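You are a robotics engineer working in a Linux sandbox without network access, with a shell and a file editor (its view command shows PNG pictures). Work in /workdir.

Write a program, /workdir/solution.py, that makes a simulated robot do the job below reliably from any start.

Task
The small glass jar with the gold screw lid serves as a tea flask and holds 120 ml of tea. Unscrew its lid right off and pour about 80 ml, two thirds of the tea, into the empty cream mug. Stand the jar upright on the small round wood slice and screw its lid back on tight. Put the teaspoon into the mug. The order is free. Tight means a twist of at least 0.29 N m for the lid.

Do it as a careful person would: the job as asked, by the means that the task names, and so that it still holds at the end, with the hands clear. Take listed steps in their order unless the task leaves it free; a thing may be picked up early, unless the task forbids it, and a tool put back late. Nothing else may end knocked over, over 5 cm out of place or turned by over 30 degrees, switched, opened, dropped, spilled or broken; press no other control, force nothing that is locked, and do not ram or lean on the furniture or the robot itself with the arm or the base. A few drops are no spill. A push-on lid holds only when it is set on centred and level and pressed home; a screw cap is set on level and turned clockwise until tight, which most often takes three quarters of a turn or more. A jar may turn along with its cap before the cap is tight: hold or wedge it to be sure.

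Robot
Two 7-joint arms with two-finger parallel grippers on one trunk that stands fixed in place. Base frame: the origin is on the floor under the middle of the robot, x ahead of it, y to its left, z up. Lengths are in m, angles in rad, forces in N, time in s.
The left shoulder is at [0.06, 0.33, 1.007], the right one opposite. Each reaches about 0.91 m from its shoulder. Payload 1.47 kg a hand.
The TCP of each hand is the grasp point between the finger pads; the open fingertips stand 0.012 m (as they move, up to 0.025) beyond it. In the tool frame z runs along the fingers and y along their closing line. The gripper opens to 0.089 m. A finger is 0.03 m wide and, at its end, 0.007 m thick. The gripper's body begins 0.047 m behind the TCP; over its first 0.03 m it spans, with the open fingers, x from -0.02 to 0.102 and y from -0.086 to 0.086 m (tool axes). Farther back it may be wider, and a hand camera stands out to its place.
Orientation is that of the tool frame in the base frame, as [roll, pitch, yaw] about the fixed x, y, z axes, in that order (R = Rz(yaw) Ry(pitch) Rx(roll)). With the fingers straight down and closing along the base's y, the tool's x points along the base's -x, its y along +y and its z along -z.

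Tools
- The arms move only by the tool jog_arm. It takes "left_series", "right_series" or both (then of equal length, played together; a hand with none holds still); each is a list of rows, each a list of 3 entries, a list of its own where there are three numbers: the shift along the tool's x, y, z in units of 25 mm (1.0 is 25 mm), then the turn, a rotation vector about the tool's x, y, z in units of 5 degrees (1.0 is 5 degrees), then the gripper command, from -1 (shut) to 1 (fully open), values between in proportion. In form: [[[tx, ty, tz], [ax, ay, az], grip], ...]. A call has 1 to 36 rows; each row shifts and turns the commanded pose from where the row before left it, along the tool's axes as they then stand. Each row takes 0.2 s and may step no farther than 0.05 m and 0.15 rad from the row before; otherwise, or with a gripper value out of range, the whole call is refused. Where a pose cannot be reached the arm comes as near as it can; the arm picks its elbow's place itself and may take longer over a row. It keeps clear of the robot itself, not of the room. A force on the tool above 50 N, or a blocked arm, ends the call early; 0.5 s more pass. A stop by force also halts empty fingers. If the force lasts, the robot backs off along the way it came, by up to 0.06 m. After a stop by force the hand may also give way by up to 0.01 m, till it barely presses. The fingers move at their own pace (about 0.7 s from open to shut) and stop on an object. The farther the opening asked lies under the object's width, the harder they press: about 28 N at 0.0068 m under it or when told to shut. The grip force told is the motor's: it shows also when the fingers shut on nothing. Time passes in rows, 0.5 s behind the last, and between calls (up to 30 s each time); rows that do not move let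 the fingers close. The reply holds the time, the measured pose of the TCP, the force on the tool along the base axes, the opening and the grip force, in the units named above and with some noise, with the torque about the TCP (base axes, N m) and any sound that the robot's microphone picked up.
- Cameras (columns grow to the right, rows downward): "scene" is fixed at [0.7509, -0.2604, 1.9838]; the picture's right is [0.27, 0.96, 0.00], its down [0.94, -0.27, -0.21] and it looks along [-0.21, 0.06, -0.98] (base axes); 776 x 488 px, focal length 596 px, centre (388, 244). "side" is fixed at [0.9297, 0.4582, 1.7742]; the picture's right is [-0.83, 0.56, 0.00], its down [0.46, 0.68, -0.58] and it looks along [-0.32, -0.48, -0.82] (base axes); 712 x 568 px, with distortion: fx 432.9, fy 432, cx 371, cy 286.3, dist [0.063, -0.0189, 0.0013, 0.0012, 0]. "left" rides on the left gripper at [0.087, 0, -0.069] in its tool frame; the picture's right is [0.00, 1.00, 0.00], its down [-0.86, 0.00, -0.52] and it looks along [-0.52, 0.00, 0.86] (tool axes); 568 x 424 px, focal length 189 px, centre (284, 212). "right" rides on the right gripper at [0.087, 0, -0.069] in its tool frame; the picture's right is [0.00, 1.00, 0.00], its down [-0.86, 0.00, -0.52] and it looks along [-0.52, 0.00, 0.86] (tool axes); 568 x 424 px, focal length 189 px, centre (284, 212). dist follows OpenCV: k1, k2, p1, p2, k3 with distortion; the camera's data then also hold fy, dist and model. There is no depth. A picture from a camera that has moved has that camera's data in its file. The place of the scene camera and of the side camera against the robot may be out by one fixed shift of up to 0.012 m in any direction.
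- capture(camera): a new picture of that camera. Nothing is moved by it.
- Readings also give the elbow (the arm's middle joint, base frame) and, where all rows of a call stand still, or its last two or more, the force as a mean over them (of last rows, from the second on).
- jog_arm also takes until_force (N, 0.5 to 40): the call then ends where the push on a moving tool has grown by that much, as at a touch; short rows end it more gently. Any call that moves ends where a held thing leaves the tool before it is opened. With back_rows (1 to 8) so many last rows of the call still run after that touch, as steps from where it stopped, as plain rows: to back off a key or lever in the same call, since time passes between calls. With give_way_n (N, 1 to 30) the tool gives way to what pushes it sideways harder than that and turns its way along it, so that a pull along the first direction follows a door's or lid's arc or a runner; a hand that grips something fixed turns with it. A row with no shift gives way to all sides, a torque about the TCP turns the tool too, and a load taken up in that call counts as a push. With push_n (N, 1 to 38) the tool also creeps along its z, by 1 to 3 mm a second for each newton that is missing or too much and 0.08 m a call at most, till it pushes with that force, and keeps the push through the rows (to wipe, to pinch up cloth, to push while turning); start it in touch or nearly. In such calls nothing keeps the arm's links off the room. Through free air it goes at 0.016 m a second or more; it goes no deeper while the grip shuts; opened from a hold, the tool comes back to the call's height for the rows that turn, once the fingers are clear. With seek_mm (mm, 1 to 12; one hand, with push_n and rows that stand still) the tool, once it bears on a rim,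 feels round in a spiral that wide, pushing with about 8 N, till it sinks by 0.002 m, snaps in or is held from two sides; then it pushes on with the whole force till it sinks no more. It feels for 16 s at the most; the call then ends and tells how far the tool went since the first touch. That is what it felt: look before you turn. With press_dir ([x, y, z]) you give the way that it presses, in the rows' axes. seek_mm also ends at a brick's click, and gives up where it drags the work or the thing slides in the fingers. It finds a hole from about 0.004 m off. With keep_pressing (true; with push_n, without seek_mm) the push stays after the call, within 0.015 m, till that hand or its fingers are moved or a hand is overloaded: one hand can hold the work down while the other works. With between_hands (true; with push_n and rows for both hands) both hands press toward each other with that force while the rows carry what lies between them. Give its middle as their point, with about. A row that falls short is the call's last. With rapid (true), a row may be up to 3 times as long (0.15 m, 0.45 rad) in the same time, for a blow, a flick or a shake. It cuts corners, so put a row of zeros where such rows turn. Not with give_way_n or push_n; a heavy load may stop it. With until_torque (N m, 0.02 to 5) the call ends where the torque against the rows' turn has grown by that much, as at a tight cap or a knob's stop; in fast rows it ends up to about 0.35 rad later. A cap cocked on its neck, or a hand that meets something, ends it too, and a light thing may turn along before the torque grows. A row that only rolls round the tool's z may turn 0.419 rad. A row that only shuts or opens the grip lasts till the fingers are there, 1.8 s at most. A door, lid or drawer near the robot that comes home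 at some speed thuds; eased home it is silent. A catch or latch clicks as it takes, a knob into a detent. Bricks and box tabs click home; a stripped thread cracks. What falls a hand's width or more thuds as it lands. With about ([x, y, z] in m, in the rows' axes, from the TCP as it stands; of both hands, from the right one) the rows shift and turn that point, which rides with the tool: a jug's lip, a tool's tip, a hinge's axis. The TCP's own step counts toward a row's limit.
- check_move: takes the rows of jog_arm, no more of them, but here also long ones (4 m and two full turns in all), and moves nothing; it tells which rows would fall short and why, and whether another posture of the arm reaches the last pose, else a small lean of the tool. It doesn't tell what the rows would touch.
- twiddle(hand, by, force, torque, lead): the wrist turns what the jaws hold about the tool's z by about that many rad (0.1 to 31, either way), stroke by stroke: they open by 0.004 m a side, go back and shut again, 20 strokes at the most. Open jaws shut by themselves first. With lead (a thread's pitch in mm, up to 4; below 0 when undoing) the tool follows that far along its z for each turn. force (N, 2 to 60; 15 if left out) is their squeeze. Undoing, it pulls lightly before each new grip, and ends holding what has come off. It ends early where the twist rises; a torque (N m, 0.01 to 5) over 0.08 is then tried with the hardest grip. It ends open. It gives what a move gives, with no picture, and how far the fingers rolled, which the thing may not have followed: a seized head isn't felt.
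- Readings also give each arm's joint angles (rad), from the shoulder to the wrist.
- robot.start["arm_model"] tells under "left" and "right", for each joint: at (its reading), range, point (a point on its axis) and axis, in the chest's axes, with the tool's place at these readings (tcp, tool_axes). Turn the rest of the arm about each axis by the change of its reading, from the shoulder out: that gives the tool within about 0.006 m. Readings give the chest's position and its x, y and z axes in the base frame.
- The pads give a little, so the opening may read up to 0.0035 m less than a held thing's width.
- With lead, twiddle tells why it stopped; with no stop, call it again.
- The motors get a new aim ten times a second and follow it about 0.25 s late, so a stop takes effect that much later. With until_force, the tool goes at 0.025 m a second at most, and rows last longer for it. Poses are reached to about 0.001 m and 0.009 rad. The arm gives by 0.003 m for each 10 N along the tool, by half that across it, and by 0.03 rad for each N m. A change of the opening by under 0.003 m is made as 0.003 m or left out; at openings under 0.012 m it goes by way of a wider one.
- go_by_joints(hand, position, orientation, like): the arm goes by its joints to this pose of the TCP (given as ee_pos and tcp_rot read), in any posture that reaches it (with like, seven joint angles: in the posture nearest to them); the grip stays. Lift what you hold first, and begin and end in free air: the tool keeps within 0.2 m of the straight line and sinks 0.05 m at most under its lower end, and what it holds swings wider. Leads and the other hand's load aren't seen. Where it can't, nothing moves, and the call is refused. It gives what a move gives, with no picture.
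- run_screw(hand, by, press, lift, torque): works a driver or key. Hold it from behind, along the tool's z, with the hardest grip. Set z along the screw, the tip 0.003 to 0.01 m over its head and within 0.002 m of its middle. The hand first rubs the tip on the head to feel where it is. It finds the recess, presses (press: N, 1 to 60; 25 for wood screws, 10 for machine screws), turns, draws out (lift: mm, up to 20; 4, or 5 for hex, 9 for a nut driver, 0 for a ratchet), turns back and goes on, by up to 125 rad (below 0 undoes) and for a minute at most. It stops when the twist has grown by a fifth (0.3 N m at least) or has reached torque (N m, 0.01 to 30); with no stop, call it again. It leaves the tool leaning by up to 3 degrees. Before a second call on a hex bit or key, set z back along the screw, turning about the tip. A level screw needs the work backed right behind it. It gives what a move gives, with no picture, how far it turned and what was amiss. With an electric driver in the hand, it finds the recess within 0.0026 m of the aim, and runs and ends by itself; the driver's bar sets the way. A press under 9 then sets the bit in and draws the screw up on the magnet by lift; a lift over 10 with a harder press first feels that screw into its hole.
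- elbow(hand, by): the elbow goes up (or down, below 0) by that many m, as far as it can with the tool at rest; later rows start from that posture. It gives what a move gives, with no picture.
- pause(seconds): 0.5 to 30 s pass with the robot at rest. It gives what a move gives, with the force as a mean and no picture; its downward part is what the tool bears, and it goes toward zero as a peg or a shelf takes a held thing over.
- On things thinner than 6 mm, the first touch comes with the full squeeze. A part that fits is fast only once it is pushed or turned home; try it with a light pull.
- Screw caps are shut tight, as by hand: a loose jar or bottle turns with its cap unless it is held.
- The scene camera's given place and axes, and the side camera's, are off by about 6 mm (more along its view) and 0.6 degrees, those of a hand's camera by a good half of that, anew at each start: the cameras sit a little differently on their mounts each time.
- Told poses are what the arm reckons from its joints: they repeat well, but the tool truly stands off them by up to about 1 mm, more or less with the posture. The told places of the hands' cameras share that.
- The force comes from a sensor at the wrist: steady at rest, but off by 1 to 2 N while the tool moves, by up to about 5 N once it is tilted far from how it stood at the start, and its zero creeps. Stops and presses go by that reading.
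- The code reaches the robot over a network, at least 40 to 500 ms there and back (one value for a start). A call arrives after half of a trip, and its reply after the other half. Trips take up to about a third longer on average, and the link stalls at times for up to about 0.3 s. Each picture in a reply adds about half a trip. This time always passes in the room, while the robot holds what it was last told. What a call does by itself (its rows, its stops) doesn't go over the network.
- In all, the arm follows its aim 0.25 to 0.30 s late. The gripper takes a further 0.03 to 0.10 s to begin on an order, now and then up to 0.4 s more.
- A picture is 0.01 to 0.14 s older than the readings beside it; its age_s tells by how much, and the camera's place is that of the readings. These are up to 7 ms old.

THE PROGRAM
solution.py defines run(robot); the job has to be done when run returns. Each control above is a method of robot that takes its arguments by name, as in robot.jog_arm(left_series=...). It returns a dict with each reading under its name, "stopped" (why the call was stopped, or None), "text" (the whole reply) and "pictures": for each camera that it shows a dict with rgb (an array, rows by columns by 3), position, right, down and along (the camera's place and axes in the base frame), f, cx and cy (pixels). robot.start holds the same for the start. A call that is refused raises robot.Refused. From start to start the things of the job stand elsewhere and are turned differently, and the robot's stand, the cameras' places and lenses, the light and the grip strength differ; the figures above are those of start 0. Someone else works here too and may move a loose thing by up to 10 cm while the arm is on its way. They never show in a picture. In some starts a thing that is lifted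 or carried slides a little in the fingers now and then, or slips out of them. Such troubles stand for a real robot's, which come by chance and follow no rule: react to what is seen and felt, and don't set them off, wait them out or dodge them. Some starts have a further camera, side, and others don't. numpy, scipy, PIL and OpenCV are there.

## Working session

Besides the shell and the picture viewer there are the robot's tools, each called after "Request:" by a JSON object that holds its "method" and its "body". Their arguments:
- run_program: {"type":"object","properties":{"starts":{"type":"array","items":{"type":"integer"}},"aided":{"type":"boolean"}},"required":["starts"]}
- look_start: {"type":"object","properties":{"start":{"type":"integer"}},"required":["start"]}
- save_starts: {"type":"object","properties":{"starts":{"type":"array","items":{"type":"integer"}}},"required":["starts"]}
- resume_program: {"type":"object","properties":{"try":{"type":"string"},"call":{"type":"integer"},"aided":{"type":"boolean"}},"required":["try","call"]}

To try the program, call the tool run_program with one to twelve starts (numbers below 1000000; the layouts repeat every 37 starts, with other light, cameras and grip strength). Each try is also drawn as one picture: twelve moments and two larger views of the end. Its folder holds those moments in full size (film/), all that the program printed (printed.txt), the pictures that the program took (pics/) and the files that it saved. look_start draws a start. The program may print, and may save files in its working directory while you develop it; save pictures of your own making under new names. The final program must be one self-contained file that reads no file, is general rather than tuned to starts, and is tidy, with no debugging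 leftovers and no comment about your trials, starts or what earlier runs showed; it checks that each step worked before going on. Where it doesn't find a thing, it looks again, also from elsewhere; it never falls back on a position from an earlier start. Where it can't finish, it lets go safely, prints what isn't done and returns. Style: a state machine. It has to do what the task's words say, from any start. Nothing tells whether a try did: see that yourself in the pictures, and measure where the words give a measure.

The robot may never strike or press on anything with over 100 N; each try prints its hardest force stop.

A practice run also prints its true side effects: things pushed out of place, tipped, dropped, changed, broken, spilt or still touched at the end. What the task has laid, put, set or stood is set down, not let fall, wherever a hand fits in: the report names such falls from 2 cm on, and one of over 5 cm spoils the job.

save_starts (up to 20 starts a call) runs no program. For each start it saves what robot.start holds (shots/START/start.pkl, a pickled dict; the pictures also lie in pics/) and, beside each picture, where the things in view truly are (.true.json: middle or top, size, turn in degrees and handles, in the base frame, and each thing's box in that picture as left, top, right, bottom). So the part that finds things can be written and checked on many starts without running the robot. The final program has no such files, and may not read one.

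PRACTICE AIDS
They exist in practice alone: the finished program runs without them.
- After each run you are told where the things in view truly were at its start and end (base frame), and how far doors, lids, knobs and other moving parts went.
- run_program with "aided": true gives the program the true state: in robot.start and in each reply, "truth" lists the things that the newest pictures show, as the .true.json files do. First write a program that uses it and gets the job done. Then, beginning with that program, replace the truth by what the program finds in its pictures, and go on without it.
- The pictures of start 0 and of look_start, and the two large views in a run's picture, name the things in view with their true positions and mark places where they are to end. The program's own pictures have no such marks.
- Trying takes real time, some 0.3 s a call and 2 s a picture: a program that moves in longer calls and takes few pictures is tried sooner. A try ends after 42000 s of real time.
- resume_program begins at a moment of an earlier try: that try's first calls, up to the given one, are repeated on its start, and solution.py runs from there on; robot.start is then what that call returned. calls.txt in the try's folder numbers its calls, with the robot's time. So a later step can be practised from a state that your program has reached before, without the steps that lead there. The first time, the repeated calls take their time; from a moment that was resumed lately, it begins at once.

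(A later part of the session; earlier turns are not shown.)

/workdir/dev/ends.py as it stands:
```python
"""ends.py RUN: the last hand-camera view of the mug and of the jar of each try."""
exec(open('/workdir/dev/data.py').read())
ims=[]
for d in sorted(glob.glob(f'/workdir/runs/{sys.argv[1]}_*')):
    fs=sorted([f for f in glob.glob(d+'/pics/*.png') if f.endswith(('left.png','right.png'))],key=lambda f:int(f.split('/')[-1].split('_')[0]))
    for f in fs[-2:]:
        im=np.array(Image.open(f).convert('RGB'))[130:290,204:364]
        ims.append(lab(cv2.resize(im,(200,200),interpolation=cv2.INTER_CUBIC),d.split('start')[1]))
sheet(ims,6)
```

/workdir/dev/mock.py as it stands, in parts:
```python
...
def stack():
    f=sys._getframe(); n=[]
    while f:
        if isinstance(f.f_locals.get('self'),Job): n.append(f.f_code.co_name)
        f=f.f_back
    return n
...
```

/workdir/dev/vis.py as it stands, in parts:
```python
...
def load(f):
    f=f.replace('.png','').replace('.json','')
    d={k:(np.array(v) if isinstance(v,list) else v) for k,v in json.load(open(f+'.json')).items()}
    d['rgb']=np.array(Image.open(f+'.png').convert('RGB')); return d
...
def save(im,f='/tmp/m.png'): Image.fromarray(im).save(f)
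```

Request:
{"method": "run_program", "body": {"starts": [7410,7411,7412,7413,7414,7415,7416,7417,7418,7419,7420,7421]}}

```text
start 7410: the program ran to its end; ended at 294 s after 137 calls; force stops 0; side effects: none; picture: runs/049_start7410/film.png
truly, at the start (base frame, m): button jar middle [0.556, -0.267, 0.794], turned -1.0 degrees; mug middle [0.766, 0.09, 0.797], turned -66.0 degrees; birch slice middle [0.563, 0.116, 0.754], turned -46.0 degrees; teaspoon middle [0.655, 0.257, 0.757], turned -31.0 degrees; lid middle [0.556, -0.267, 0.834], turned -1.0 degrees
truly, at the end (base frame, m): button jar middle [0.566, 0.116, 0.802], turned 30.0 degrees; mug middle [0.766, 0.09, 0.797], turned -66.0 degrees; birch slice middle [0.563, 0.116, 0.754], turned -46.0 degrees; teaspoon middle [0.778, 0.101, 0.819], turned 161.0 degrees; bead dish middle [0.655, -0.512, 0.77], turned -90.0 degrees; lid middle [0.566, 0.116, 0.842], turned 78.0 degrees; plywood plaque middle [0.78, 0.51, 0.752], turned -87.0 degrees; plywood gift tag middle [0.776, 0.615, 0.752], turned -109.0 degrees; glue brush middle [0.91, 0.43, 0.755], turned -4.0 degrees; plywood gift tag middle [0.788, 0.715, 0.752], turned -95.0 degrees
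truly, parts that move: planner back cover turns from 0 (shut) to 190 (open) degrees: 184.8 at the start, 184.8 to 184.8 on the way, 184.8 at the end; planner front cover turns from -2 (shut) to 190 (open) degrees: 184.8 at the start, 184.8 to 184.8 on the way, 184.8 at the end
The mug holds about 83 ml of the jar's 120 ml.
The lid is on by 262 degrees, with a twist of 0.47 N m.
The job is done.

start 7411: the program ran to its end; ended at 326 s after 169 calls; force stops 0; side effects: none; picture: runs/049_start7411/film.png
truly, at the start (base frame, m): button jar middle [0.728, -0.231, 0.794], turned 53.0 degrees; mug middle [0.693, -0.005, 0.797], turned 137.0 degrees; birch slice middle [0.816, 0.001, 0.754], turned 80.0 degrees; teaspoon middle [0.754, 0.287, 0.757], turned -169.0 degrees; lid middle [0.728, -0.231, 0.834], turned 53.0 degrees
truly, at the end (base frame, m): button jar middle [0.816, 0.002, 0.802], turned 61.0 degrees; mug middle [0.693, -0.005, 0.797], turned 137.0 degrees; birch slice middle [0.816, 0.001, 0.754], turned 80.0 degrees; teaspoon middle [0.728, -0.019, 0.821], turned 174.0 degrees; bead dish middle [0.705, -0.424, 0.77], turned -90.0 degrees; plywood plaque middle [0.83, 0.51, 0.752], turned -87.0 degrees; plywood gift tag middle [0.826, 0.615, 0.752], turned -109.0 degrees
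truly, parts that move: planner back cover turns from 0 (shut) to 190 (open) degrees: 184.8 at the start, 184.8 to 184.8 on the way, 184.8 at the end; planner front cover turns from -2 (shut) to 190 (open) degrees: 184.8 at the start, 184.8 to 184.8 on the way, 184.8 at the end
The mug holds about 80 ml of the jar's 121 ml.
The lid is on by 266 degrees, with a twist of 0.54 N m.
Trouble in take_spoon: the left hand has missed the spoon
The job is done.

start 7412: the program ran to its end; ended at 333 s after 169 calls; force stops 0; side effects: none; picture: runs/049_start7412/film.png
truly, at the start (base frame, m): button jar middle [0.696, -0.368, 0.794], turned 137.0 degrees; mug middle [0.744, -0.057, 0.797], turned -171.0 degrees; birch slice middle [0.622, -0.04, 0.754], turned 108.0 degrees; teaspoon middle [0.748, 0.196, 0.757], turned -40.0 degrees
truly, at the end (base frame, m): button jar middle [0.623, -0.042, 0.802], turned 171.0 degrees; mug middle [0.744, -0.057, 0.797], turned -171.0 degrees; birch slice middle [0.622, -0.04, 0.754], turned 108.0 degrees; teaspoon middle [0.777, -0.062, 0.819], turned 156.0 degrees; bead dish middle [0.705, -0.582, 0.77], turned -90.0 degrees; plywood plaque middle [0.83, 0.56, 0.752], turned -87.0 degrees; lid middle [0.623, -0.042, 0.842], turned -148.0 degrees
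truly, parts that move: planner front cover turns from -2 (shut) to 190 (open) degrees: 184.8 at the start, 184.8 to 184.8 on the way, 184.8 at the end; planner back cover turns from 0 (shut) to 190 (open) degrees: 184.8 at the start, 184.8 to 184.8 on the way, 184.8 at the end
The mug holds about 81 ml of the jar's 122 ml.
The lid is on by 266 degrees, with a twist of 0.53 N m.
Trouble in take_spoon: the left hand has missed the spoon
The job is done.

start 7413: the program ran to its end; ended at 308 s after 150 calls; force stops 0; side effects: none; picture: runs/049_start7413/film.png
truly, at the start (base frame, m): button jar middle [0.677, 0.035, 0.794], turned 135.0 degrees; mug middle [0.768, 0.306, 0.797], turned 6.0 degrees; birch slice middle [0.8, -0.145, 0.754], turned -17.0 degrees; teaspoon middle [0.643, 0.454, 0.757], turned 164.0 degrees
truly, at the end (base frame, m): button jar middle [0.799, -0.142, 0.802], turned 112.0 degrees; mug middle [0.768, 0.306, 0.797], turned 6.0 degrees; birch slice middle [0.8, -0.145, 0.754], turned -17.0 degrees; teaspoon middle [0.765, 0.304, 0.817], turned -180.0 degrees; bead dish middle [0.705, -0.385, 0.77], turned -90.0 degrees; plywood plaque middle [0.83, 0.56, 0.752], turned -87.0 degrees; lid middle [0.799, -0.142, 0.842], turned 155.0 degrees; plywood gift tag middle [0.826, 0.665, 0.752], turned -109.0 degrees
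truly, parts that move: planner front cover turns from -2 (shut) to 190 (open) degrees: 184.8 at the start, 184.8 to 184.8 on the way, 184.8 at the end; planner back cover turns from 0 (shut) to 190 (open) degrees: 184.8 at the start, 184.8 to 184.8 on the way, 184.8 at the end
The mug holds about 83 ml of the jar's 121 ml.
The lid is on by 265 degrees, with a twist of 0.54 N m.
The job is done.

start 7414: the program ran to its end; ended at 264 s after 142 calls; force stops 0; side effects: none; picture: runs/049_start7414/film.png
truly, at the start (base frame, m): button jar middle [0.624, -0.436, 0.794], turned -136.0 degrees; mug middle [0.763, -0.037, 0.797], turned 95.0 degrees; birch slice middle [0.757, -0.152, 0.754], turned 151.0 degrees; teaspoon middle [0.749, 0.33, 0.757], turned -52.0 degrees; lid middle [0.624, -0.436, 0.834], turned -136.0 degrees
truly, at the end (base frame, m): button jar middle [0.757, -0.155, 0.802], turned -102.0 degrees; mug middle [0.763, -0.037, 0.797], turned 95.0 degrees; birch slice middle [0.757, -0.152, 0.754], turned 151.0 degrees; teaspoon middle [0.782, -0.063, 0.819], turned 151.0 degrees; bead dish middle [0.705, -0.6, 0.77], turned -90.0 degrees; lid middle [0.757, -0.155, 0.842], turned -57.0 degrees; plywood plaque middle [0.83, 0.56, 0.752], turned -87.0 degrees; plywood gift tag middle [0.826, 0.665, 0.752], turned -109.0 degrees
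truly, parts that move: planner front cover turns from -2 (shut) to 190 (open) degrees: 184.8 at the start, 184.8 to 184.8 on the way, 184.8 at the end; planner back cover turns from 0 (shut) to 190 (open) degrees: 184.8 at the start, 184.8 to 184.8 on the way, 184.8 at the end
The mug holds about 85 ml of the jar's 118 ml.
The lid is on by 266 degrees, with a twist of 0.52 N m.
The job is done.

start 7415: the program ran to its end; ended at 262 s after 142 calls; force stops 0; side effects: none; picture: runs/049_start7415/film.png
truly, at the start (base frame, m): button jar middle [0.724, -0.134, 0.794], turned -92.0 degrees; mug middle [0.665, 0.155, 0.797], turned 77.0 degrees; birch slice middle [0.63, -0.087, 0.754], turned 46.0 degrees; teaspoon middle [0.715, 0.337, 0.757], turned 34.0 degrees
truly, at the end (base frame, m): button jar middle [0.628, -0.087, 0.802], turned -81.0 degrees; mug middle [0.665, 0.155, 0.797], turned 77.0 degrees; birch slice middle [0.63, -0.087, 0.754], turned 46.0 degrees; teaspoon middle [0.681, 0.131, 0.821], turned 161.0 degrees; bead dish middle [0.705, -0.443, 0.77], turned -90.0 degrees; lid middle [0.628, -0.087, 0.842], turned -33.0 degrees; plywood plaque middle [0.83, 0.56, 0.752], turned -87.0 degrees; plywood gift tag middle [0.826, 0.665, 0.752], turned -109.0 degrees
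truly, parts that move: planner back cover turns from 0 (shut) to 190 (open) degrees: 184.8 at the start, 184.8 to 184.8 on the way, 184.8 at the end; planner front cover turns from -2 (shut) to 190 (open) degrees: 184.8 at the start, 184.8 to 184.8 on the way, 184.8 at the end
The mug holds about 79 ml of the jar's 122 ml.
The lid is on by 263 degrees, with a twist of 0.49 N m.
The job is done.

start 7416: the program ran to its end; ended at 315 s after 172 calls; force stops 0; side effects: none; picture: runs/049_start7416/film.png
truly, at the start (base frame, m): button jar middle [0.813, -0.161, 0.794], turned -173.0 degrees; mug middle [0.701, 0.24, 0.797], turned -132.0 degrees; birch slice middle [0.647, -0.229, 0.754], turned 146.0 degrees; teaspoon middle [0.819, 0.167, 0.757], turned 92.0 degrees
truly, at the end (base frame, m): button jar middle [0.647, -0.23, 0.802], turned -154.0 degrees; mug middle [0.701, 0.24, 0.797], turned -132.0 degrees; birch slice middle [0.647, -0.229, 0.754], turned 146.0 degrees; teaspoon middle [0.732, 0.252, 0.82], turned 169.0 degrees; lid middle [0.647, -0.23, 0.842], turned -110.0 degrees; bead dish middle [0.705, -0.403, 0.77], turned -90.0 degrees; plywood plaque middle [0.83, 0.61, 0.752], turned -87.0 degrees
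truly, parts that move: planner back cover turns from 0 (shut) to 190 (open) degrees: 184.8 at the start, 184.8 to 184.8 on the way, 184.8 at the end; planner front cover turns from -2 (shut) to 190 (open) degrees: 184.8 at the start, 184.8 to 184.8 on the way, 184.8 at the end
The mug holds about 81 ml of the jar's 120 ml.
The lid is on by 266 degrees, with a twist of 0.54 N m.
The job is done.

start 7417: the program ran to its end; ended at 381 s after 193 calls; force stops 0; side effects: none; picture: runs/049_start7417/film.png
truly, at the start (base frame, m): button jar middle [0.765, 0.052, 0.794], turned -96.0 degrees; mug middle [0.745, 0.315, 0.797], turned -37.0 degrees; birch slice middle [0.798, 0.2, 0.754], turned -100.0 degrees; teaspoon middle [0.636, 0.428, 0.757], turned -98.0 degrees
truly, at the end (base frame, m): button jar middle [0.798, 0.201, 0.802], turned -55.0 degrees; mug middle [0.745, 0.315, 0.797], turned -37.0 degrees; birch slice middle [0.798, 0.2, 0.754], turned -100.0 degrees; teaspoon middle [0.748, 0.324, 0.819], turned -175.0 degrees; bead dish middle [0.705, -0.363, 0.77], turned -90.0 degrees; lid middle [0.798, 0.201, 0.842], turned -11.0 degrees; plywood plaque middle [0.83, 0.61, 0.752], turned -87.0 degrees
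truly, parts that move: planner front cover turns from -2 (shut) to 190 (open) degrees: 184.8 at the start, 184.8 to 184.8 on the way, 184.8 at the end; planner back cover turns from 0 (shut) to 190 (open) degrees: 184.8 at the start, 184.8 to 184.8 on the way, 184.8 at the end
The mug holds about 82 ml of the jar's 122 ml.
The lid is on by 266 degrees, with a twist of 0.53 N m.
Trouble in take_spoon: the left hand has missed the spoon
The job is done.

start 7418: the program ran to its end; ended at 292 s after 140 calls; force stops 0; side effects: none; picture: runs/049_start7418/film.png
truly, at the start (base frame, m): button jar middle [0.684, -0.216, 0.794], turned 54.0 degrees; mug middle [0.668, 0.107, 0.797], turned 81.0 degrees; birch slice middle [0.627, -0.086, 0.754], turned -95.0 degrees; teaspoon middle [0.716, 0.38, 0.757], turned -28.0 degrees
truly, at the end (base frame, m): button jar middle [0.626, -0.087, 0.802], turned 71.0 degrees; mug middle [0.668, 0.107, 0.797], turned 81.0 degrees; birch slice middle [0.627, -0.086, 0.754], turned -95.0 degrees; teaspoon middle [0.682, 0.081, 0.819], turned 157.0 degrees; bead dish middle [0.75, -0.56, 0.77], turned -90.0 degrees; lid middle [0.626, -0.087, 0.842], turned 114.0 degrees; plywood plaque middle [0.83, 0.51, 0.752], turned -87.0 degrees; plywood gift tag middle [0.826, 0.615, 0.752], turned -109.0 degrees
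truly, parts that move: planner back cover turns from 0 (shut) to 190 (open) degrees: 184.8 at the start, 184.8 to 184.8 on the way, 184.8 at the end; planner front cover turns from -2 (shut) to 190 (open) degrees: 184.8 at the start, 184.8 to 184.8 on the way, 184.8 at the end; top left pedestal drawer slides from 0 (shut) to 393 (open) mm: 0 at the start, 0 to 0 on the way, 0 at the end
The mug holds about 77 ml of the jar's 120 ml.
The lid is on by 264 degrees, with a twist of 0.48 N m.
The job is done.

start 7419: the program ran to its end; ended at 278 s after 139 calls; force stops 0; side effects: none; picture: runs/049_start7419/film.png
truly, at the start (base frame, m): button jar middle [0.754, -0.412, 0.794], turned 135.0 degrees; mug middle [0.691, -0.059, 0.797], turned 156.0 degrees; birch slice middle [0.707, -0.234, 0.754], turned -1.0 degrees; teaspoon middle [0.648, 0.163, 0.757], turned 14.0 degrees
truly, at the end (base frame, m): button jar middle [0.706, -0.235, 0.802], turned 158.0 degrees; mug middle [0.691, -0.059, 0.797], turned 156.0 degrees; birch slice middle [0.707, -0.234, 0.754], turned -1.0 degrees; teaspoon middle [0.723, -0.075, 0.819], turned 149.0 degrees; lid middle [0.706, -0.235, 0.842], turned -156.0 degrees; bead dish middle [0.705, -0.58, 0.77], turned -90.0 degrees; plywood plaque middle [0.83, 0.56, 0.752], turned -87.0 degrees; plywood gift tag middle [0.826, 0.665, 0.752], turned -109.0 degrees
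truly, parts that move: planner back cover turns from 0 (shut) to 190 (open) degrees: 184.8 at the start, 184.8 to 184.8 on the way, 184.8 at the end; top right pedestal drawer slides from 0 (shut) to 393 (open) mm: 0 at the start, 0 to 0 on the way, 0 at the end; planner front cover turns from -2 (shut) to 190 (open) degrees: 184.8 at the start, 184.8 to 184.8 on the way, 184.8 at the end
The mug holds about 78 ml of the jar's 120 ml.
The lid is on by 266 degrees, with a twist of 0.52 N m.
The job is done.

start 7420: the program ran to its end; ended at 359 s after 164 calls; force stops 0; side effects: none; picture: runs/049_start7420/film.png
truly, at the start (base frame, m): button jar middle [0.659, -0.412, 0.794], turned -11.0 degrees; mug middle [0.649, -0.046, 0.797], turned 28.0 degrees; birch slice middle [0.806, 0.016, 0.754], turned -118.0 degrees; teaspoon middle [0.624, 0.195, 0.757], turned 126.0 degrees
truly, at the end (base frame, m): button jar middle [0.807, 0.014, 0.802], turned -9.0 degrees; mug middle [0.649, -0.046, 0.797], turned 28.0 degrees; birch slice middle [0.806, 0.016, 0.754], turned -118.0 degrees; teaspoon middle [0.646, -0.065, 0.818], turned 147.0 degrees; bead dish middle [0.659, -0.56, 0.77], turned -90.0 degrees; plywood plaque middle [0.83, 0.51, 0.752], turned -87.0 degrees; plywood gift tag middle [0.826, 0.615, 0.752], turned -109.0 degrees
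truly, parts that move: planner back cover turns from 0 (shut) to 190 (open) degrees: 184.8 at the start, 184.8 to 184.8 on the way, 184.8 at the end; planner front cover turns from -2 (shut) to 190 (open) degrees: 184.8 at the start, 184.8 to 184.8 on the way, 184.8 at the end
The mug holds about 74 ml of the jar's 122 ml.
The mug holds about 79 ml of the jar's 122 ml.
The lid is on by 265 degrees, with a twist of 0.51 N m.
The job is done.

start 7421: the program ran to its end; ended at 297 s after 162 calls; force stops 0; side effects: none; picture: runs/049_start7421/film.png
truly, at the start (base frame, m): button jar middle [0.78, -0.324, 0.794], turned 148.0 degrees; mug middle [0.806, -0.039, 0.797], turned 92.0 degrees; birch slice middle [0.616, -0.395, 0.754], turned 50.0 degrees; teaspoon middle [0.66, 0.3, 0.757], turned -150.0 degrees
truly, at the end (base frame, m): button jar middle [0.616, -0.396, 0.802], turned 148.0 degrees; mug middle [0.806, -0.039, 0.797], turned 92.0 degrees; birch slice middle [0.616, -0.395, 0.754], turned 51.0 degrees; teaspoon middle [0.824, -0.066, 0.819], turned 152.0 degrees; lid middle [0.616, -0.396, 0.842], turned 160.0 degrees; bead dish middle [0.705, -0.588, 0.77], turned -90.0 degrees; plywood plaque middle [0.83, 0.56, 0.752], turned -87.0 degrees; plywood gift tag middle [0.826, 0.665, 0.752], turned -109.0 degrees
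truly, parts that move: planner front cover turns from -2 (shut) to 190 (open) degrees: 184.8 at the start, 184.8 to 184.8 on the way, 184.8 at the end; planner back cover turns from 0 (shut) to 190 (open) degrees: 184.8 at the start, 184.8 to 184.8 on the way, 184.8 at the end
Trouble in approach_mug: the lid has slipped out of the right hand
The mug holds about 83 ml of the jar's 119 ml.
The lid is on by 262 degrees, with a twist of 0.48 N m.
The job is done.
```

```bash
cd /workdir && python3 dev/ends.py 049 && ls runs/049_start7421 runs/049_start7421/pics | head -60 && cat runs/049_start7421/printed.txt
```

```text
runs/049_start7421:
calls.txt
film
film.png
pics
printed.txt
solution.py

runs/049_start7421/pics:
000_left.json
000_left.png
000_right.json
000_right.png
000_scene.json
000_scene.png
000_side.json
000_side.png
002_left.json
002_left.png
004_left.json
004_left.png
007_right.json
007_right.png
009_right.json
009_right.png
012_left.json
012_left.png
014_left.json
014_left.png
016_right.json
016_right.png
019_right.json
019_right.png
022_right.json
022_right.png
026_right.json
026_right.png
028_right.json
028_right.png
042_left.json
042_left.png
055_left.json
055_left.png
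066_left.json
066_left.png
072_left.json
072_left.png
076_right.json
076_right.png
079_right.json
079_right.png
081_right.json
081_right.png
095_left.json
095_left.png
097_left.json
097_left.png
101_left.json
101_left.png
107_right.json
Trouble in approach_mug: the lid has slipped out of the right hand
The mug holds about 83 ml of the jar's 119 ml.
The lid is on by 262 degrees, with a twist of 0.48 N m.
The job is done.
```

View /workdir/runs/049_start7421/film.png

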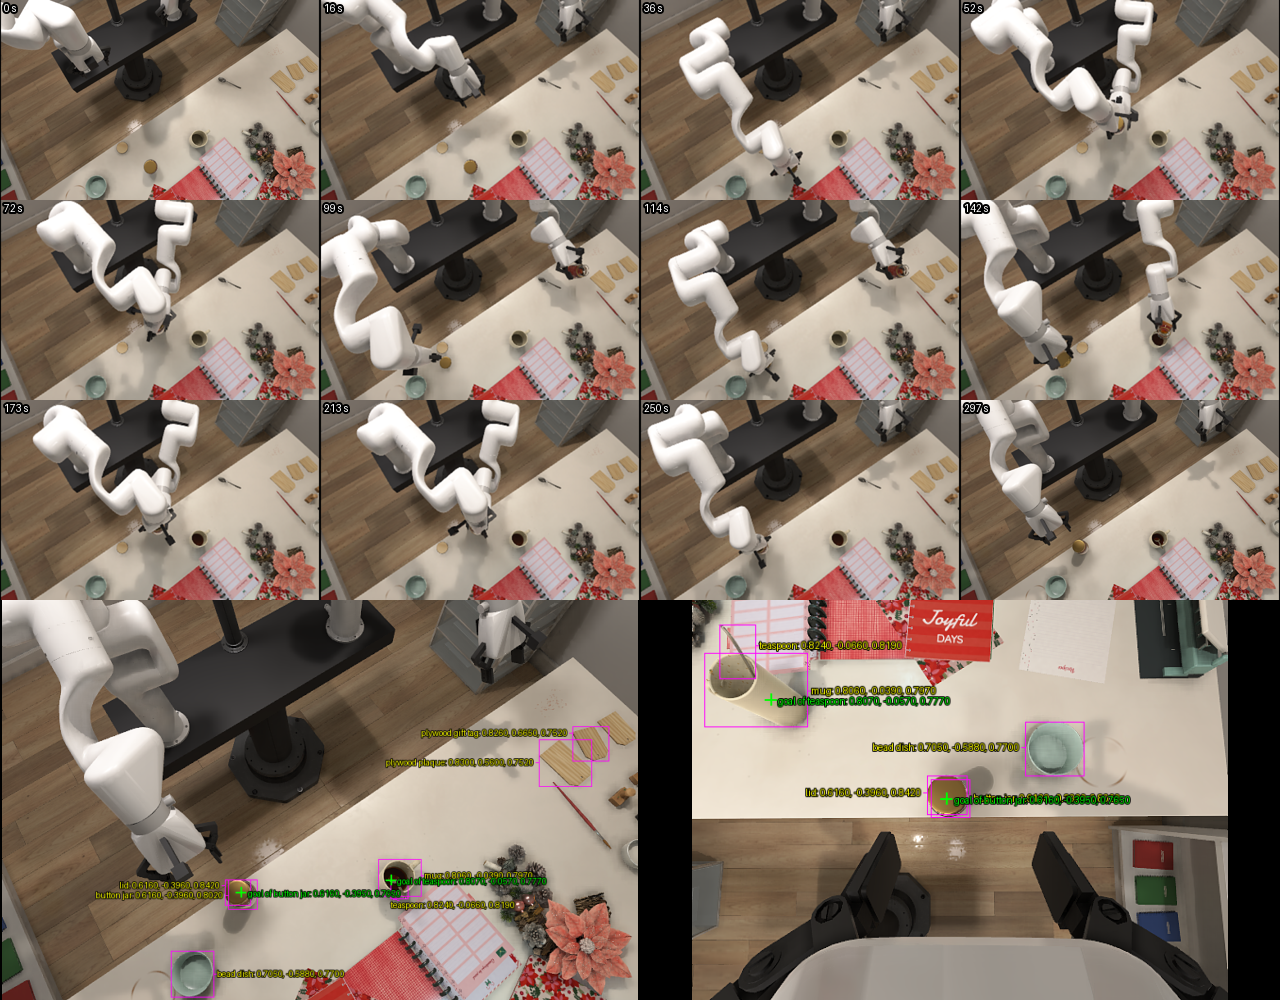

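View /tmp/m.png

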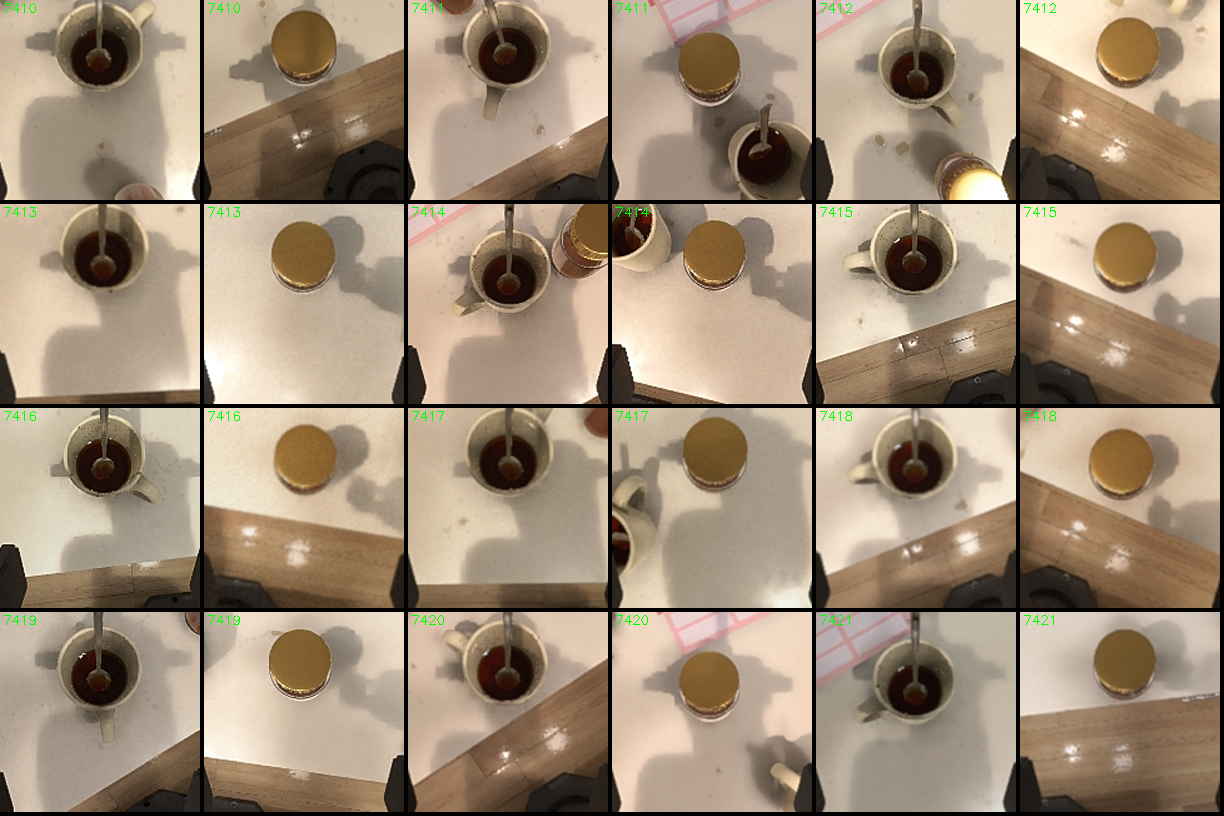

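```bash
cd /workdir && sed -n 50,100p runs/049_start7421/calls.txt | cut -c1-220
```

```text
50 81.2 s jog_arm
51 82.4 s jog_arm
52 85.3 s jog_arm
53 85.4 s capture
54 89.7 s jog_arm
55 91.1 s jog_arm
56 92.2 s jog_arm
57 93.0 s jog_arm
58 93.1 s capture
59 99.2 s jog_arm
60 103.9 s go_by_joints
61 104.0 s capture
62 106.3 s go_by_joints
63 106.4 s capture
64 108.7 s go_by_joints
65 108.8 s capture
66 110.8 s jog_arm
67 111.6 s jog_arm
68 114.2 s jog_arm
69 116.2 s jog_arm
70 119.3 s jog_arm
71 121.4 s go_by_joints
72 123.6 s jog_arm
73 124.7 s jog_arm
74 125.6 s jog_arm
75 130.2 s jog_arm
76 130.3 s capture
77 134.3 s jog_arm
78 134.4 s capture
79 141.8 s jog_arm
80 143.4 s jog_arm
81 143.5 s capture
82 147.3 s jog_arm
83 150.8 s jog_arm
84 152.6 s jog_arm
85 153.7 s jog_arm
86 153.8 s capture
87 154.1 s capture
88 156.2 s jog_arm
89 157.1 s jog_arm
90 161.6 s jog_arm
91 162.4 s jog_arm
92 163.2 s jog_arm
93 166.2 s jog_arm
94 173.1 s jog_arm
95 174.1 s jog_arm
96 175.5 s jog_arm
97 176.8 s jog_arm
98 177.8 s jog_arm
99 183.7 s jog_arm
100 183.8 s capture
```

```bash
cd /workdir && cat dev/data.py | head -40; for s in 7411 7412 7417; do echo $s; ls runs/049_start$s/pics/*.png | sed 's/.*\///' | tr '\n' ' '; echo; done; cat runs/049_start7411/pics/002_*.json | head -40
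```

```text
import pickle,glob,numpy as np,sys,cv2
sys.path.insert(0,'/workdir/dev')
from vis import row,col,save
np.set_printoptions(precision=3,suppress=True,linewidth=200)
for f in sorted(glob.glob('/workdir/src/*.py')): exec(compile(open(f).read(),f,'exec'))
def true_place(T,n):
    t=T[{'jar':'button jar','slice':'birch slice','mug':'mug','spoon':'teaspoon','dish':'bead dish'}[n]]; p=np.array(t['centre'])
    if n=='mug': p=p-0.019*toward(t['yaw'])
    return at_height(p,DESK)
def load9(s):
    sh=pickle.load(open(f'/workdir/runs/009_start{s}/shots.pkl','rb'))[:8]
    err={h:M0+mount_error([View(c,Pose(*pose),0.089,M0) for tag,k,c,pose,T in sh[:2] if k==h]) for h in HANDS}
    return [(tag,View(c,Pose(*pose),0.089 if i<7 else 0.022,err[h]),T,c) for i,(tag,h,c,pose,T) in enumerate(sh)]
S9=(0,3,8,10,11,12,16,22,26,31)
M0=np.array([0.0866,0,-0.07])
import time,copy
def blank(vs,p,r):
    o=[]
    for v in vs:
        w=copy.copy(v); w.clear=v.clear.copy(); cv2.fillConvexPoly(w.clear,cv2.convexHull(v.pixels(p+r*toward(np.arange(0,360,20))).astype(np.int32)),0); o.append(w)
    return o
from PIL import Image
def shots(run):
    d=glob.glob(f'/workdir/runs/{run}')[0]; sh=pickle.load(open(d+'/shots.pkl','rb'))
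    fs=sorted([f for f in glob.glob(d+'/pics/*.png') if not f.split('/')[-1].startswith('000') and f.endswith(('left.png','right.png'))],key=lambda f:int(f.split('/')[-1].split('_')[0]))
    for s,f in zip(sh,fs): s['file']=f; s['run']=d.split('/')[-1]
    return sh
def rgb(s): return np.array(Image.open(s['file']).convert('RGB'))
def view(s): return View(dict(s['pic'],rgb=rgb(s)),Pose(*s['pose']),s['w'],s['mount'])
def lab(im,t):
    im=np.ascontiguousarray(im); cv2.putText(im,t,(3,12),0,0.42,(0,255,0)); return im
def sheet(ims,n): save(col([row(ims[i:i+n]) for i in range(0,len(ims),n)]))
7411
000_left.png 000_right.png 000_scene.png 000_side.png 002_left.png 004_left.png 007_right.png 009_right.png 012_left.png 014_left.png 017_right.png 019_right.png 022_right.png 026_left.png 028_left.png 041_right.png 053_right.png 064_right.png 070_right.png 073_right.png 077_right.png 084_left.png 085_right.png 098_right.png 119_right.png 132_left.png 136_left.png 138_left.png 142_left.png 147_left.png 150_left.png 166_left.png 168_left.png 171_right.png 173_right.png 175_left.png 178_right.png 182_left.png 190_left.png 198_left.png 201_left.png 
7412
000_left.png 000_right.png 000_scene.png 000_side.png 002_left.png 004_left.png 007_right.png 009_right.png 012_left.png 014_left.png 017_right.png 019_right.png 022_right.png 026_right.png 028_right.png 042_left.png 055_left.png 065_left.png 071_left.png 074_left.png 079_left.png 086_right.png 087_left.png 100_left.png 121_left.png 135_right.png 139_right.png 141_right.png 145_right.png 150_right.png 153_left.png 169_left.png 171_left.png 174_right.png 176_right.png 178_right.png 182_left.png 191_left.png 199_left.png 202_right.png 
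7417
000_left.png 000_right.png 000_scene.png 000_side.png 002_left.png 005_left.png 007_right.png 010_right.png 012_left.png 015_left.png 017_right.png 020_right.png 022_left.png 026_right.png 029_right.png 043_left.png 056_left.png 066_left.png 072_left.png 074_left.png 078_left.png 084_right.png 085_left.png 099_left.png 121_left.png 136_right.png 140_right.png 145_right.png 148_left.png 150_left.png 159_left.png 163_left.png 165_left.png 169_left.png 174_left.png 177_left.png 192_left.png 194_left.png 196_right.png 198_right.png 200_left.png 204_left.png 207_left.png 216_left.png 224_left.png 227_left.png 
{"position": [0.2789, 0.1387, 1.1671], "right": [0.0017, 1.0, -0.0002], "down": [0.8561, -0.0013, 0.5168], "along": [0.5168, -0.001, -0.8561], "f": 189.0, "cx": 284.0, "cy": 212.0, "age_s": 0.127}
```

```bash
cd /workdir && cat > dev/marks.py <<'EOF'
"""marks.py: top-down rectified desk round the mug, before the pour and at the end."""
import glob,json,sys,numpy as np,cv2
from PIL import Image
def rect(f,c,half=0.16,n=300,z=0.75):
    j=json.load(open(f[:-4]+'.json')); im=np.array(Image.open(f).convert('RGB'))
    g=np.linspace(half,-half,n); X,Y=np.meshgrid(c[0]+g,c[1]+g,indexing='ij')
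    P=np.stack([X,Y,np.full_like(X,z)],-1)-j['position']
    d=P@j['along']; u=j['cx']+j['f']*(P@j['right'])/d; v=j['cy']+j['f']*(P@j['down'])/d
    o=cv2.remap(im,u.astype('f'),v.astype('f'),cv2.INTER_CUBIC)
    cv2.putText(o,f.split('start')[1].replace('/pics',''),(3,12),0,0.42,(0,160,0)); return o,float(np.linalg.norm(np.array(j['position'])+np.array(j['along'])*((z-j['position'][2])/j['along'][2])-[c[0],c[1],z]))
mugs={7410:(.766,.09),7411:(.693,-.005),7412:(.744,-.057),7418:(.668,.107)}
rows=[]
for s,c in mugs.items():
    fs=sorted([f for f in glob.glob(f'/workdir/runs/049_start{s}/pics/*.png') if f.endswith(('left.png','right.png'))])
    early=sorted([f for f in fs if 0<int(f.split('/')[-1][:3])<24],key=lambda f:rect(f,c)[1])[:2]
    rows.append(np.hstack([rect(f,c)[0] for f in early+fs[-2:]]))
Image.fromarray(np.vstack(rows)).save('/tmp/m.png')
EOF
python3 dev/marks.py
python3 - <<'EOF'
import numpy as np,cv2
from PIL import Image
sets={7411:['150_left','166_left','168_left','175_left'],7412:['153_left','169_left','171_left','182_left'],7417:['177_left','192_left','194_left','204_left']}
rows=[]
for s,fs in sets.items():
    r=[]
    for f in fs:
        im=np.array(Image.open(f'/workdir/runs/049_start{s}/pics/{f}.png').convert('RGB'))[80:400,124:444].copy()
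        cv2.putText(im,f'{s} {f}',(3,12),0,0.42,(0,160,0)); r.append(im)
    rows.append(np.hstack(r))
Image.fromarray(np.vstack(rows)).save('/tmp/m2.png')
EOF
```

```text
(no output)
```

View /tmp/m.png

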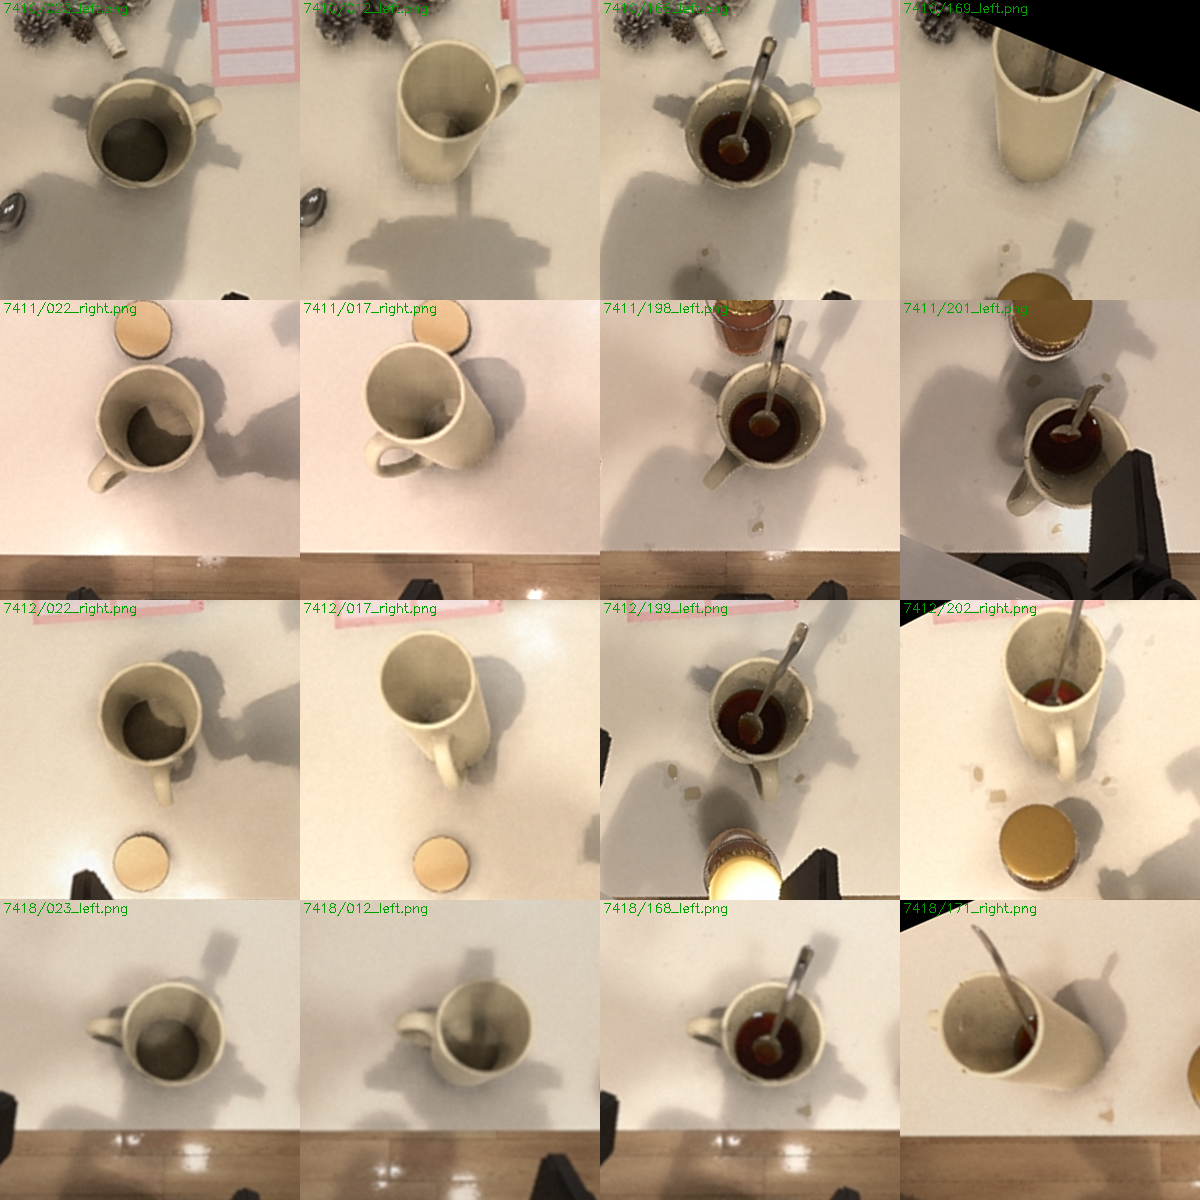

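View /tmp/m2.png

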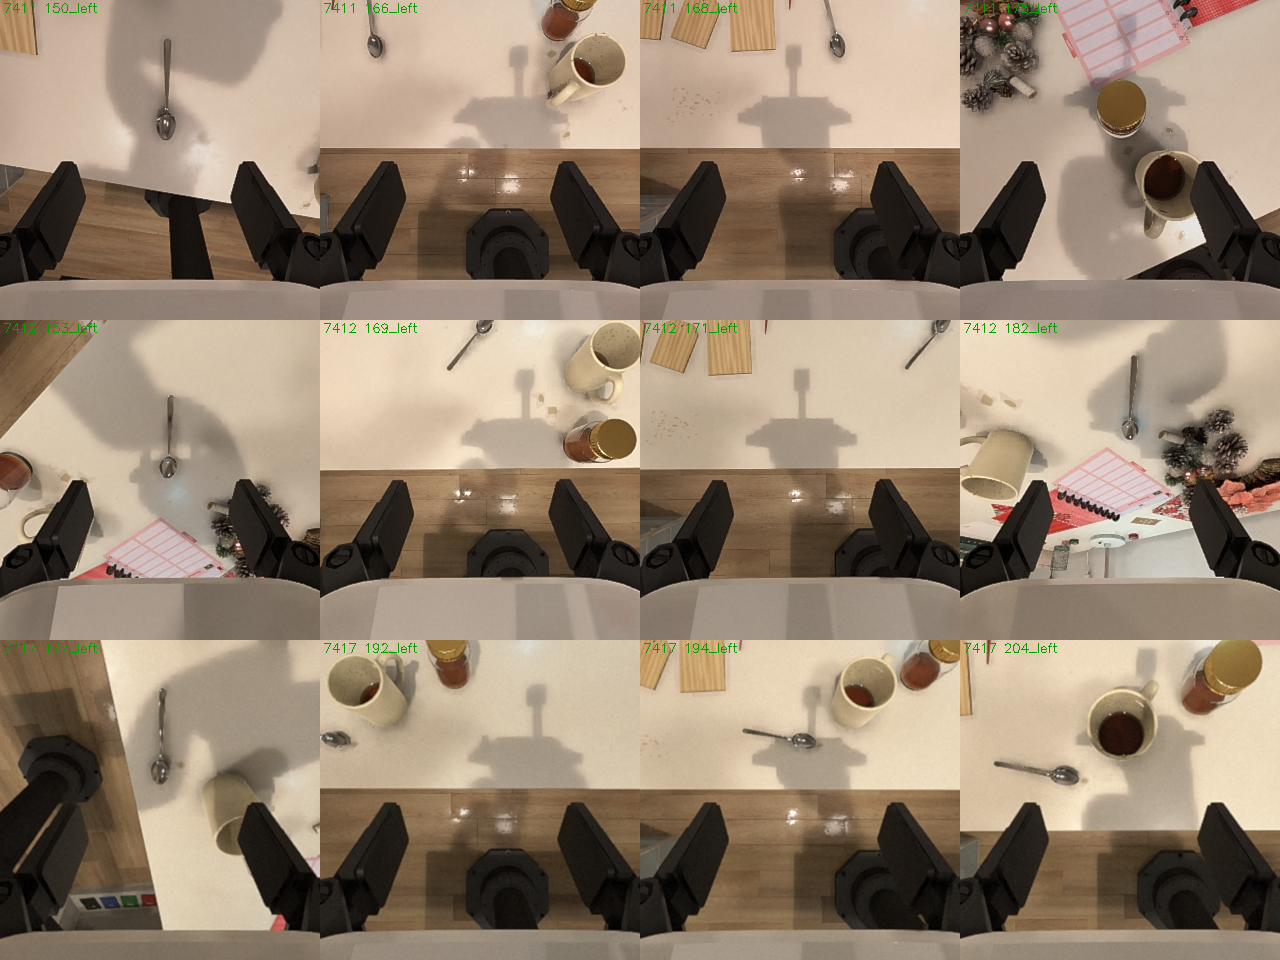

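```bash
cd /workdir && python3 - <<'EOF'
src=open('dev/marks.py').read().split("mugs=")[0]; exec(src)
sets={7411:((.754,.287),['150_left','168_left','182_left']),7412:((.748,.196),['153_left','169_left','182_left']),7417:((.636,.428),['177_left','194_left','207_left'])}
rows=[]
for s,(c,fs) in sets.items():
    r=[]
    for f in fs:
        o=rect(f'/workdir/runs/049_start{s}/pics/{f}.png',c,0.15,300,0.755)[0]
        cv2.drawMarker(o,(150,150),(255,0,0),cv2.MARKER_CROSS,14,1); r.append(o)
    rows.append(np.hstack(r))
Image.fromarray(np.vstack(rows)).save('/tmp/m.png')
EOF
ls src; grep -n "def " src/*.py | sed 's/src\///' | cut -c1-110 | tail -90
```

```text
a_head.py
b_view.py
c_find.py
d_jar.py
e_arm.py
f_job.py
e_arm.py:118:    def settle(self, *poses, **options):
e_arm.py:125:    def gets_to(self, pose, *onward):
e_arm.py:141:    def travel(self, pose, *onward):
e_arm.py:145:    def grip(self, opening):
e_arm.py:152:    def grasp(self, load):
e_arm.py:160:    def holding(self):
e_arm.py:165:    def look(self):
f_job.py:25:    def __missing__(self, name):
f_job.py:32:    def __init__(self, robot):
f_job.py:43:    def carrier(self):
f_job.py:48:    def nearest_arm(self, point):
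f_job.py:52:    def go_to_lookout(arm, spot=LOOKOUTS[0][-1]):
f_job.py:56:    def look_down_at(arm, point):
f_job.py:63:    def note(self, name, sighting):
f_job.py:66:    def refresh(self, name, view, leeway=0.02):
f_job.py:79:    def check_still_covered(self, name, view):
f_job.py:86:    def pick_out(self, name, views, arms):
f_job.py:104:    def search(self, names, arms):
f_job.py:122:    def see_jar(self, guesses, *outlines):
f_job.py:131:    def watch_jar(self):
f_job.py:142:    def watch_lid(self):
f_job.py:152:    def look_past_jar(self):
f_job.py:159:    def room(self, pose, opening, with_jar=False, hollow=0.0):
f_job.py:170:    def can_reach_down(self, arm, pose, opening=AROUND_SPOON):
f_job.py:174:    def lid_grips(self, arm, *feet):
f_job.py:176:        def grip_at(foot, lean, room):
f_job.py:188:    def carrying_grip(self, foot):
f_job.py:195:    def free_spot(self, radius, *arms):
f_job.py:206:    def spot_for_both(self):
f_job.py:209:    def share_out_hands(self):
f_job.py:211:        def cost(pair):
f_job.py:220:    def station(self, tilt=0.0):
f_job.py:224:    def station_grip(self, foot):
f_job.py:229:    def body_grip(self, back=0.0):
f_job.py:234:    def held_jar(self):
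f_job.py:237:    def pour_grip(self, jar):
f_job.py:240:    def pouring(self, tilt, back=0.0):
f_job.py:252:    def above(arm, pose):
f_job.py:259:    def calibrate(self):
f_job.py:267:    def survey(self):
f_job.py:288:    def take_jar(self):
f_job.py:316:    def righting_plan(self, jar):
f_job.py:318:        def is_free(arm, pose):
f_job.py:335:    def right_jar(self):
f_job.py:348:    def hand_over(self):
f_job.py:365:    def grip_glass(self):
f_job.py:372:    def roll_of(self, pose):
f_job.py:376:    def rolled(self, place, roll):
f_job.py:382:    def rolled_over_jar(self, roll):
f_job.py:388:    def is_cramped(self):
f_job.py:392:    def stroke(self):
f_job.py:398:    def handiest(self, lid, *grips):
f_job.py:400:        def suits(pose):
f_job.py:409:    def release_lid(self, roll):
f_job.py:416:    def grip_lid(self, lid):
f_job.py:427:    def close_on(arm, grip, load):
f_job.py:432:    def level_jar(self):
f_job.py:436:    def pull_at_lid(self):
f_job.py:442:    def unscrew(self):
f_job.py:457:    def park_lid_hand(self):
f_job.py:463:    def set_lid_on(self):
f_job.py:482:    def screw_down(self):
f_job.py:496:    def tighten(self):
f_job.py:521:    def renew_grip(self):
f_job.py:532:    def fetch_lid(self):
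f_job.py:566:    def lift_open_jar(self):
f_job.py:573:    def return_to_station(self):
f_job.py:579:    def approach_mug(self):
f_job.py:593:    def pour(self):
f_job.py:619:    def take_back(self):
f_job.py:638:    def set_jar_down(self, grip, foot):
f_job.py:655:    def check_jar_at(self, arm, foot):
f_job.py:663:    def pass_jar_on(self):
f_job.py:672:    def stand_jar(self):
f_job.py:690:    def spoon_pose(self):
f_job.py:693:    def spoon_grips(self, arm, spoon, for_mug):
f_job.py:704:    def handy_place(self, arm, grip):
f_job.py:713:    def spoon_release(self, arm, grip):
f_job.py:726:    def spoon_plan(self):
f_job.py:739:    def take_spoon(self):
f_job.py:757:    def put_spoon_in(self):
f_job.py:778:    def review_jar(self):
f_job.py:785:    def withdraw(self, arm):
f_job.py:797:    def put_down(self):
f_job.py:809:    def let_go(self):
f_job.py:828:    def recover(self):
f_job.py:839:    def next_step(self):
f_job.py:860:    def decide(self):
f_job.py:867:    def run(self):
f_job.py:880:def run(robot):
```

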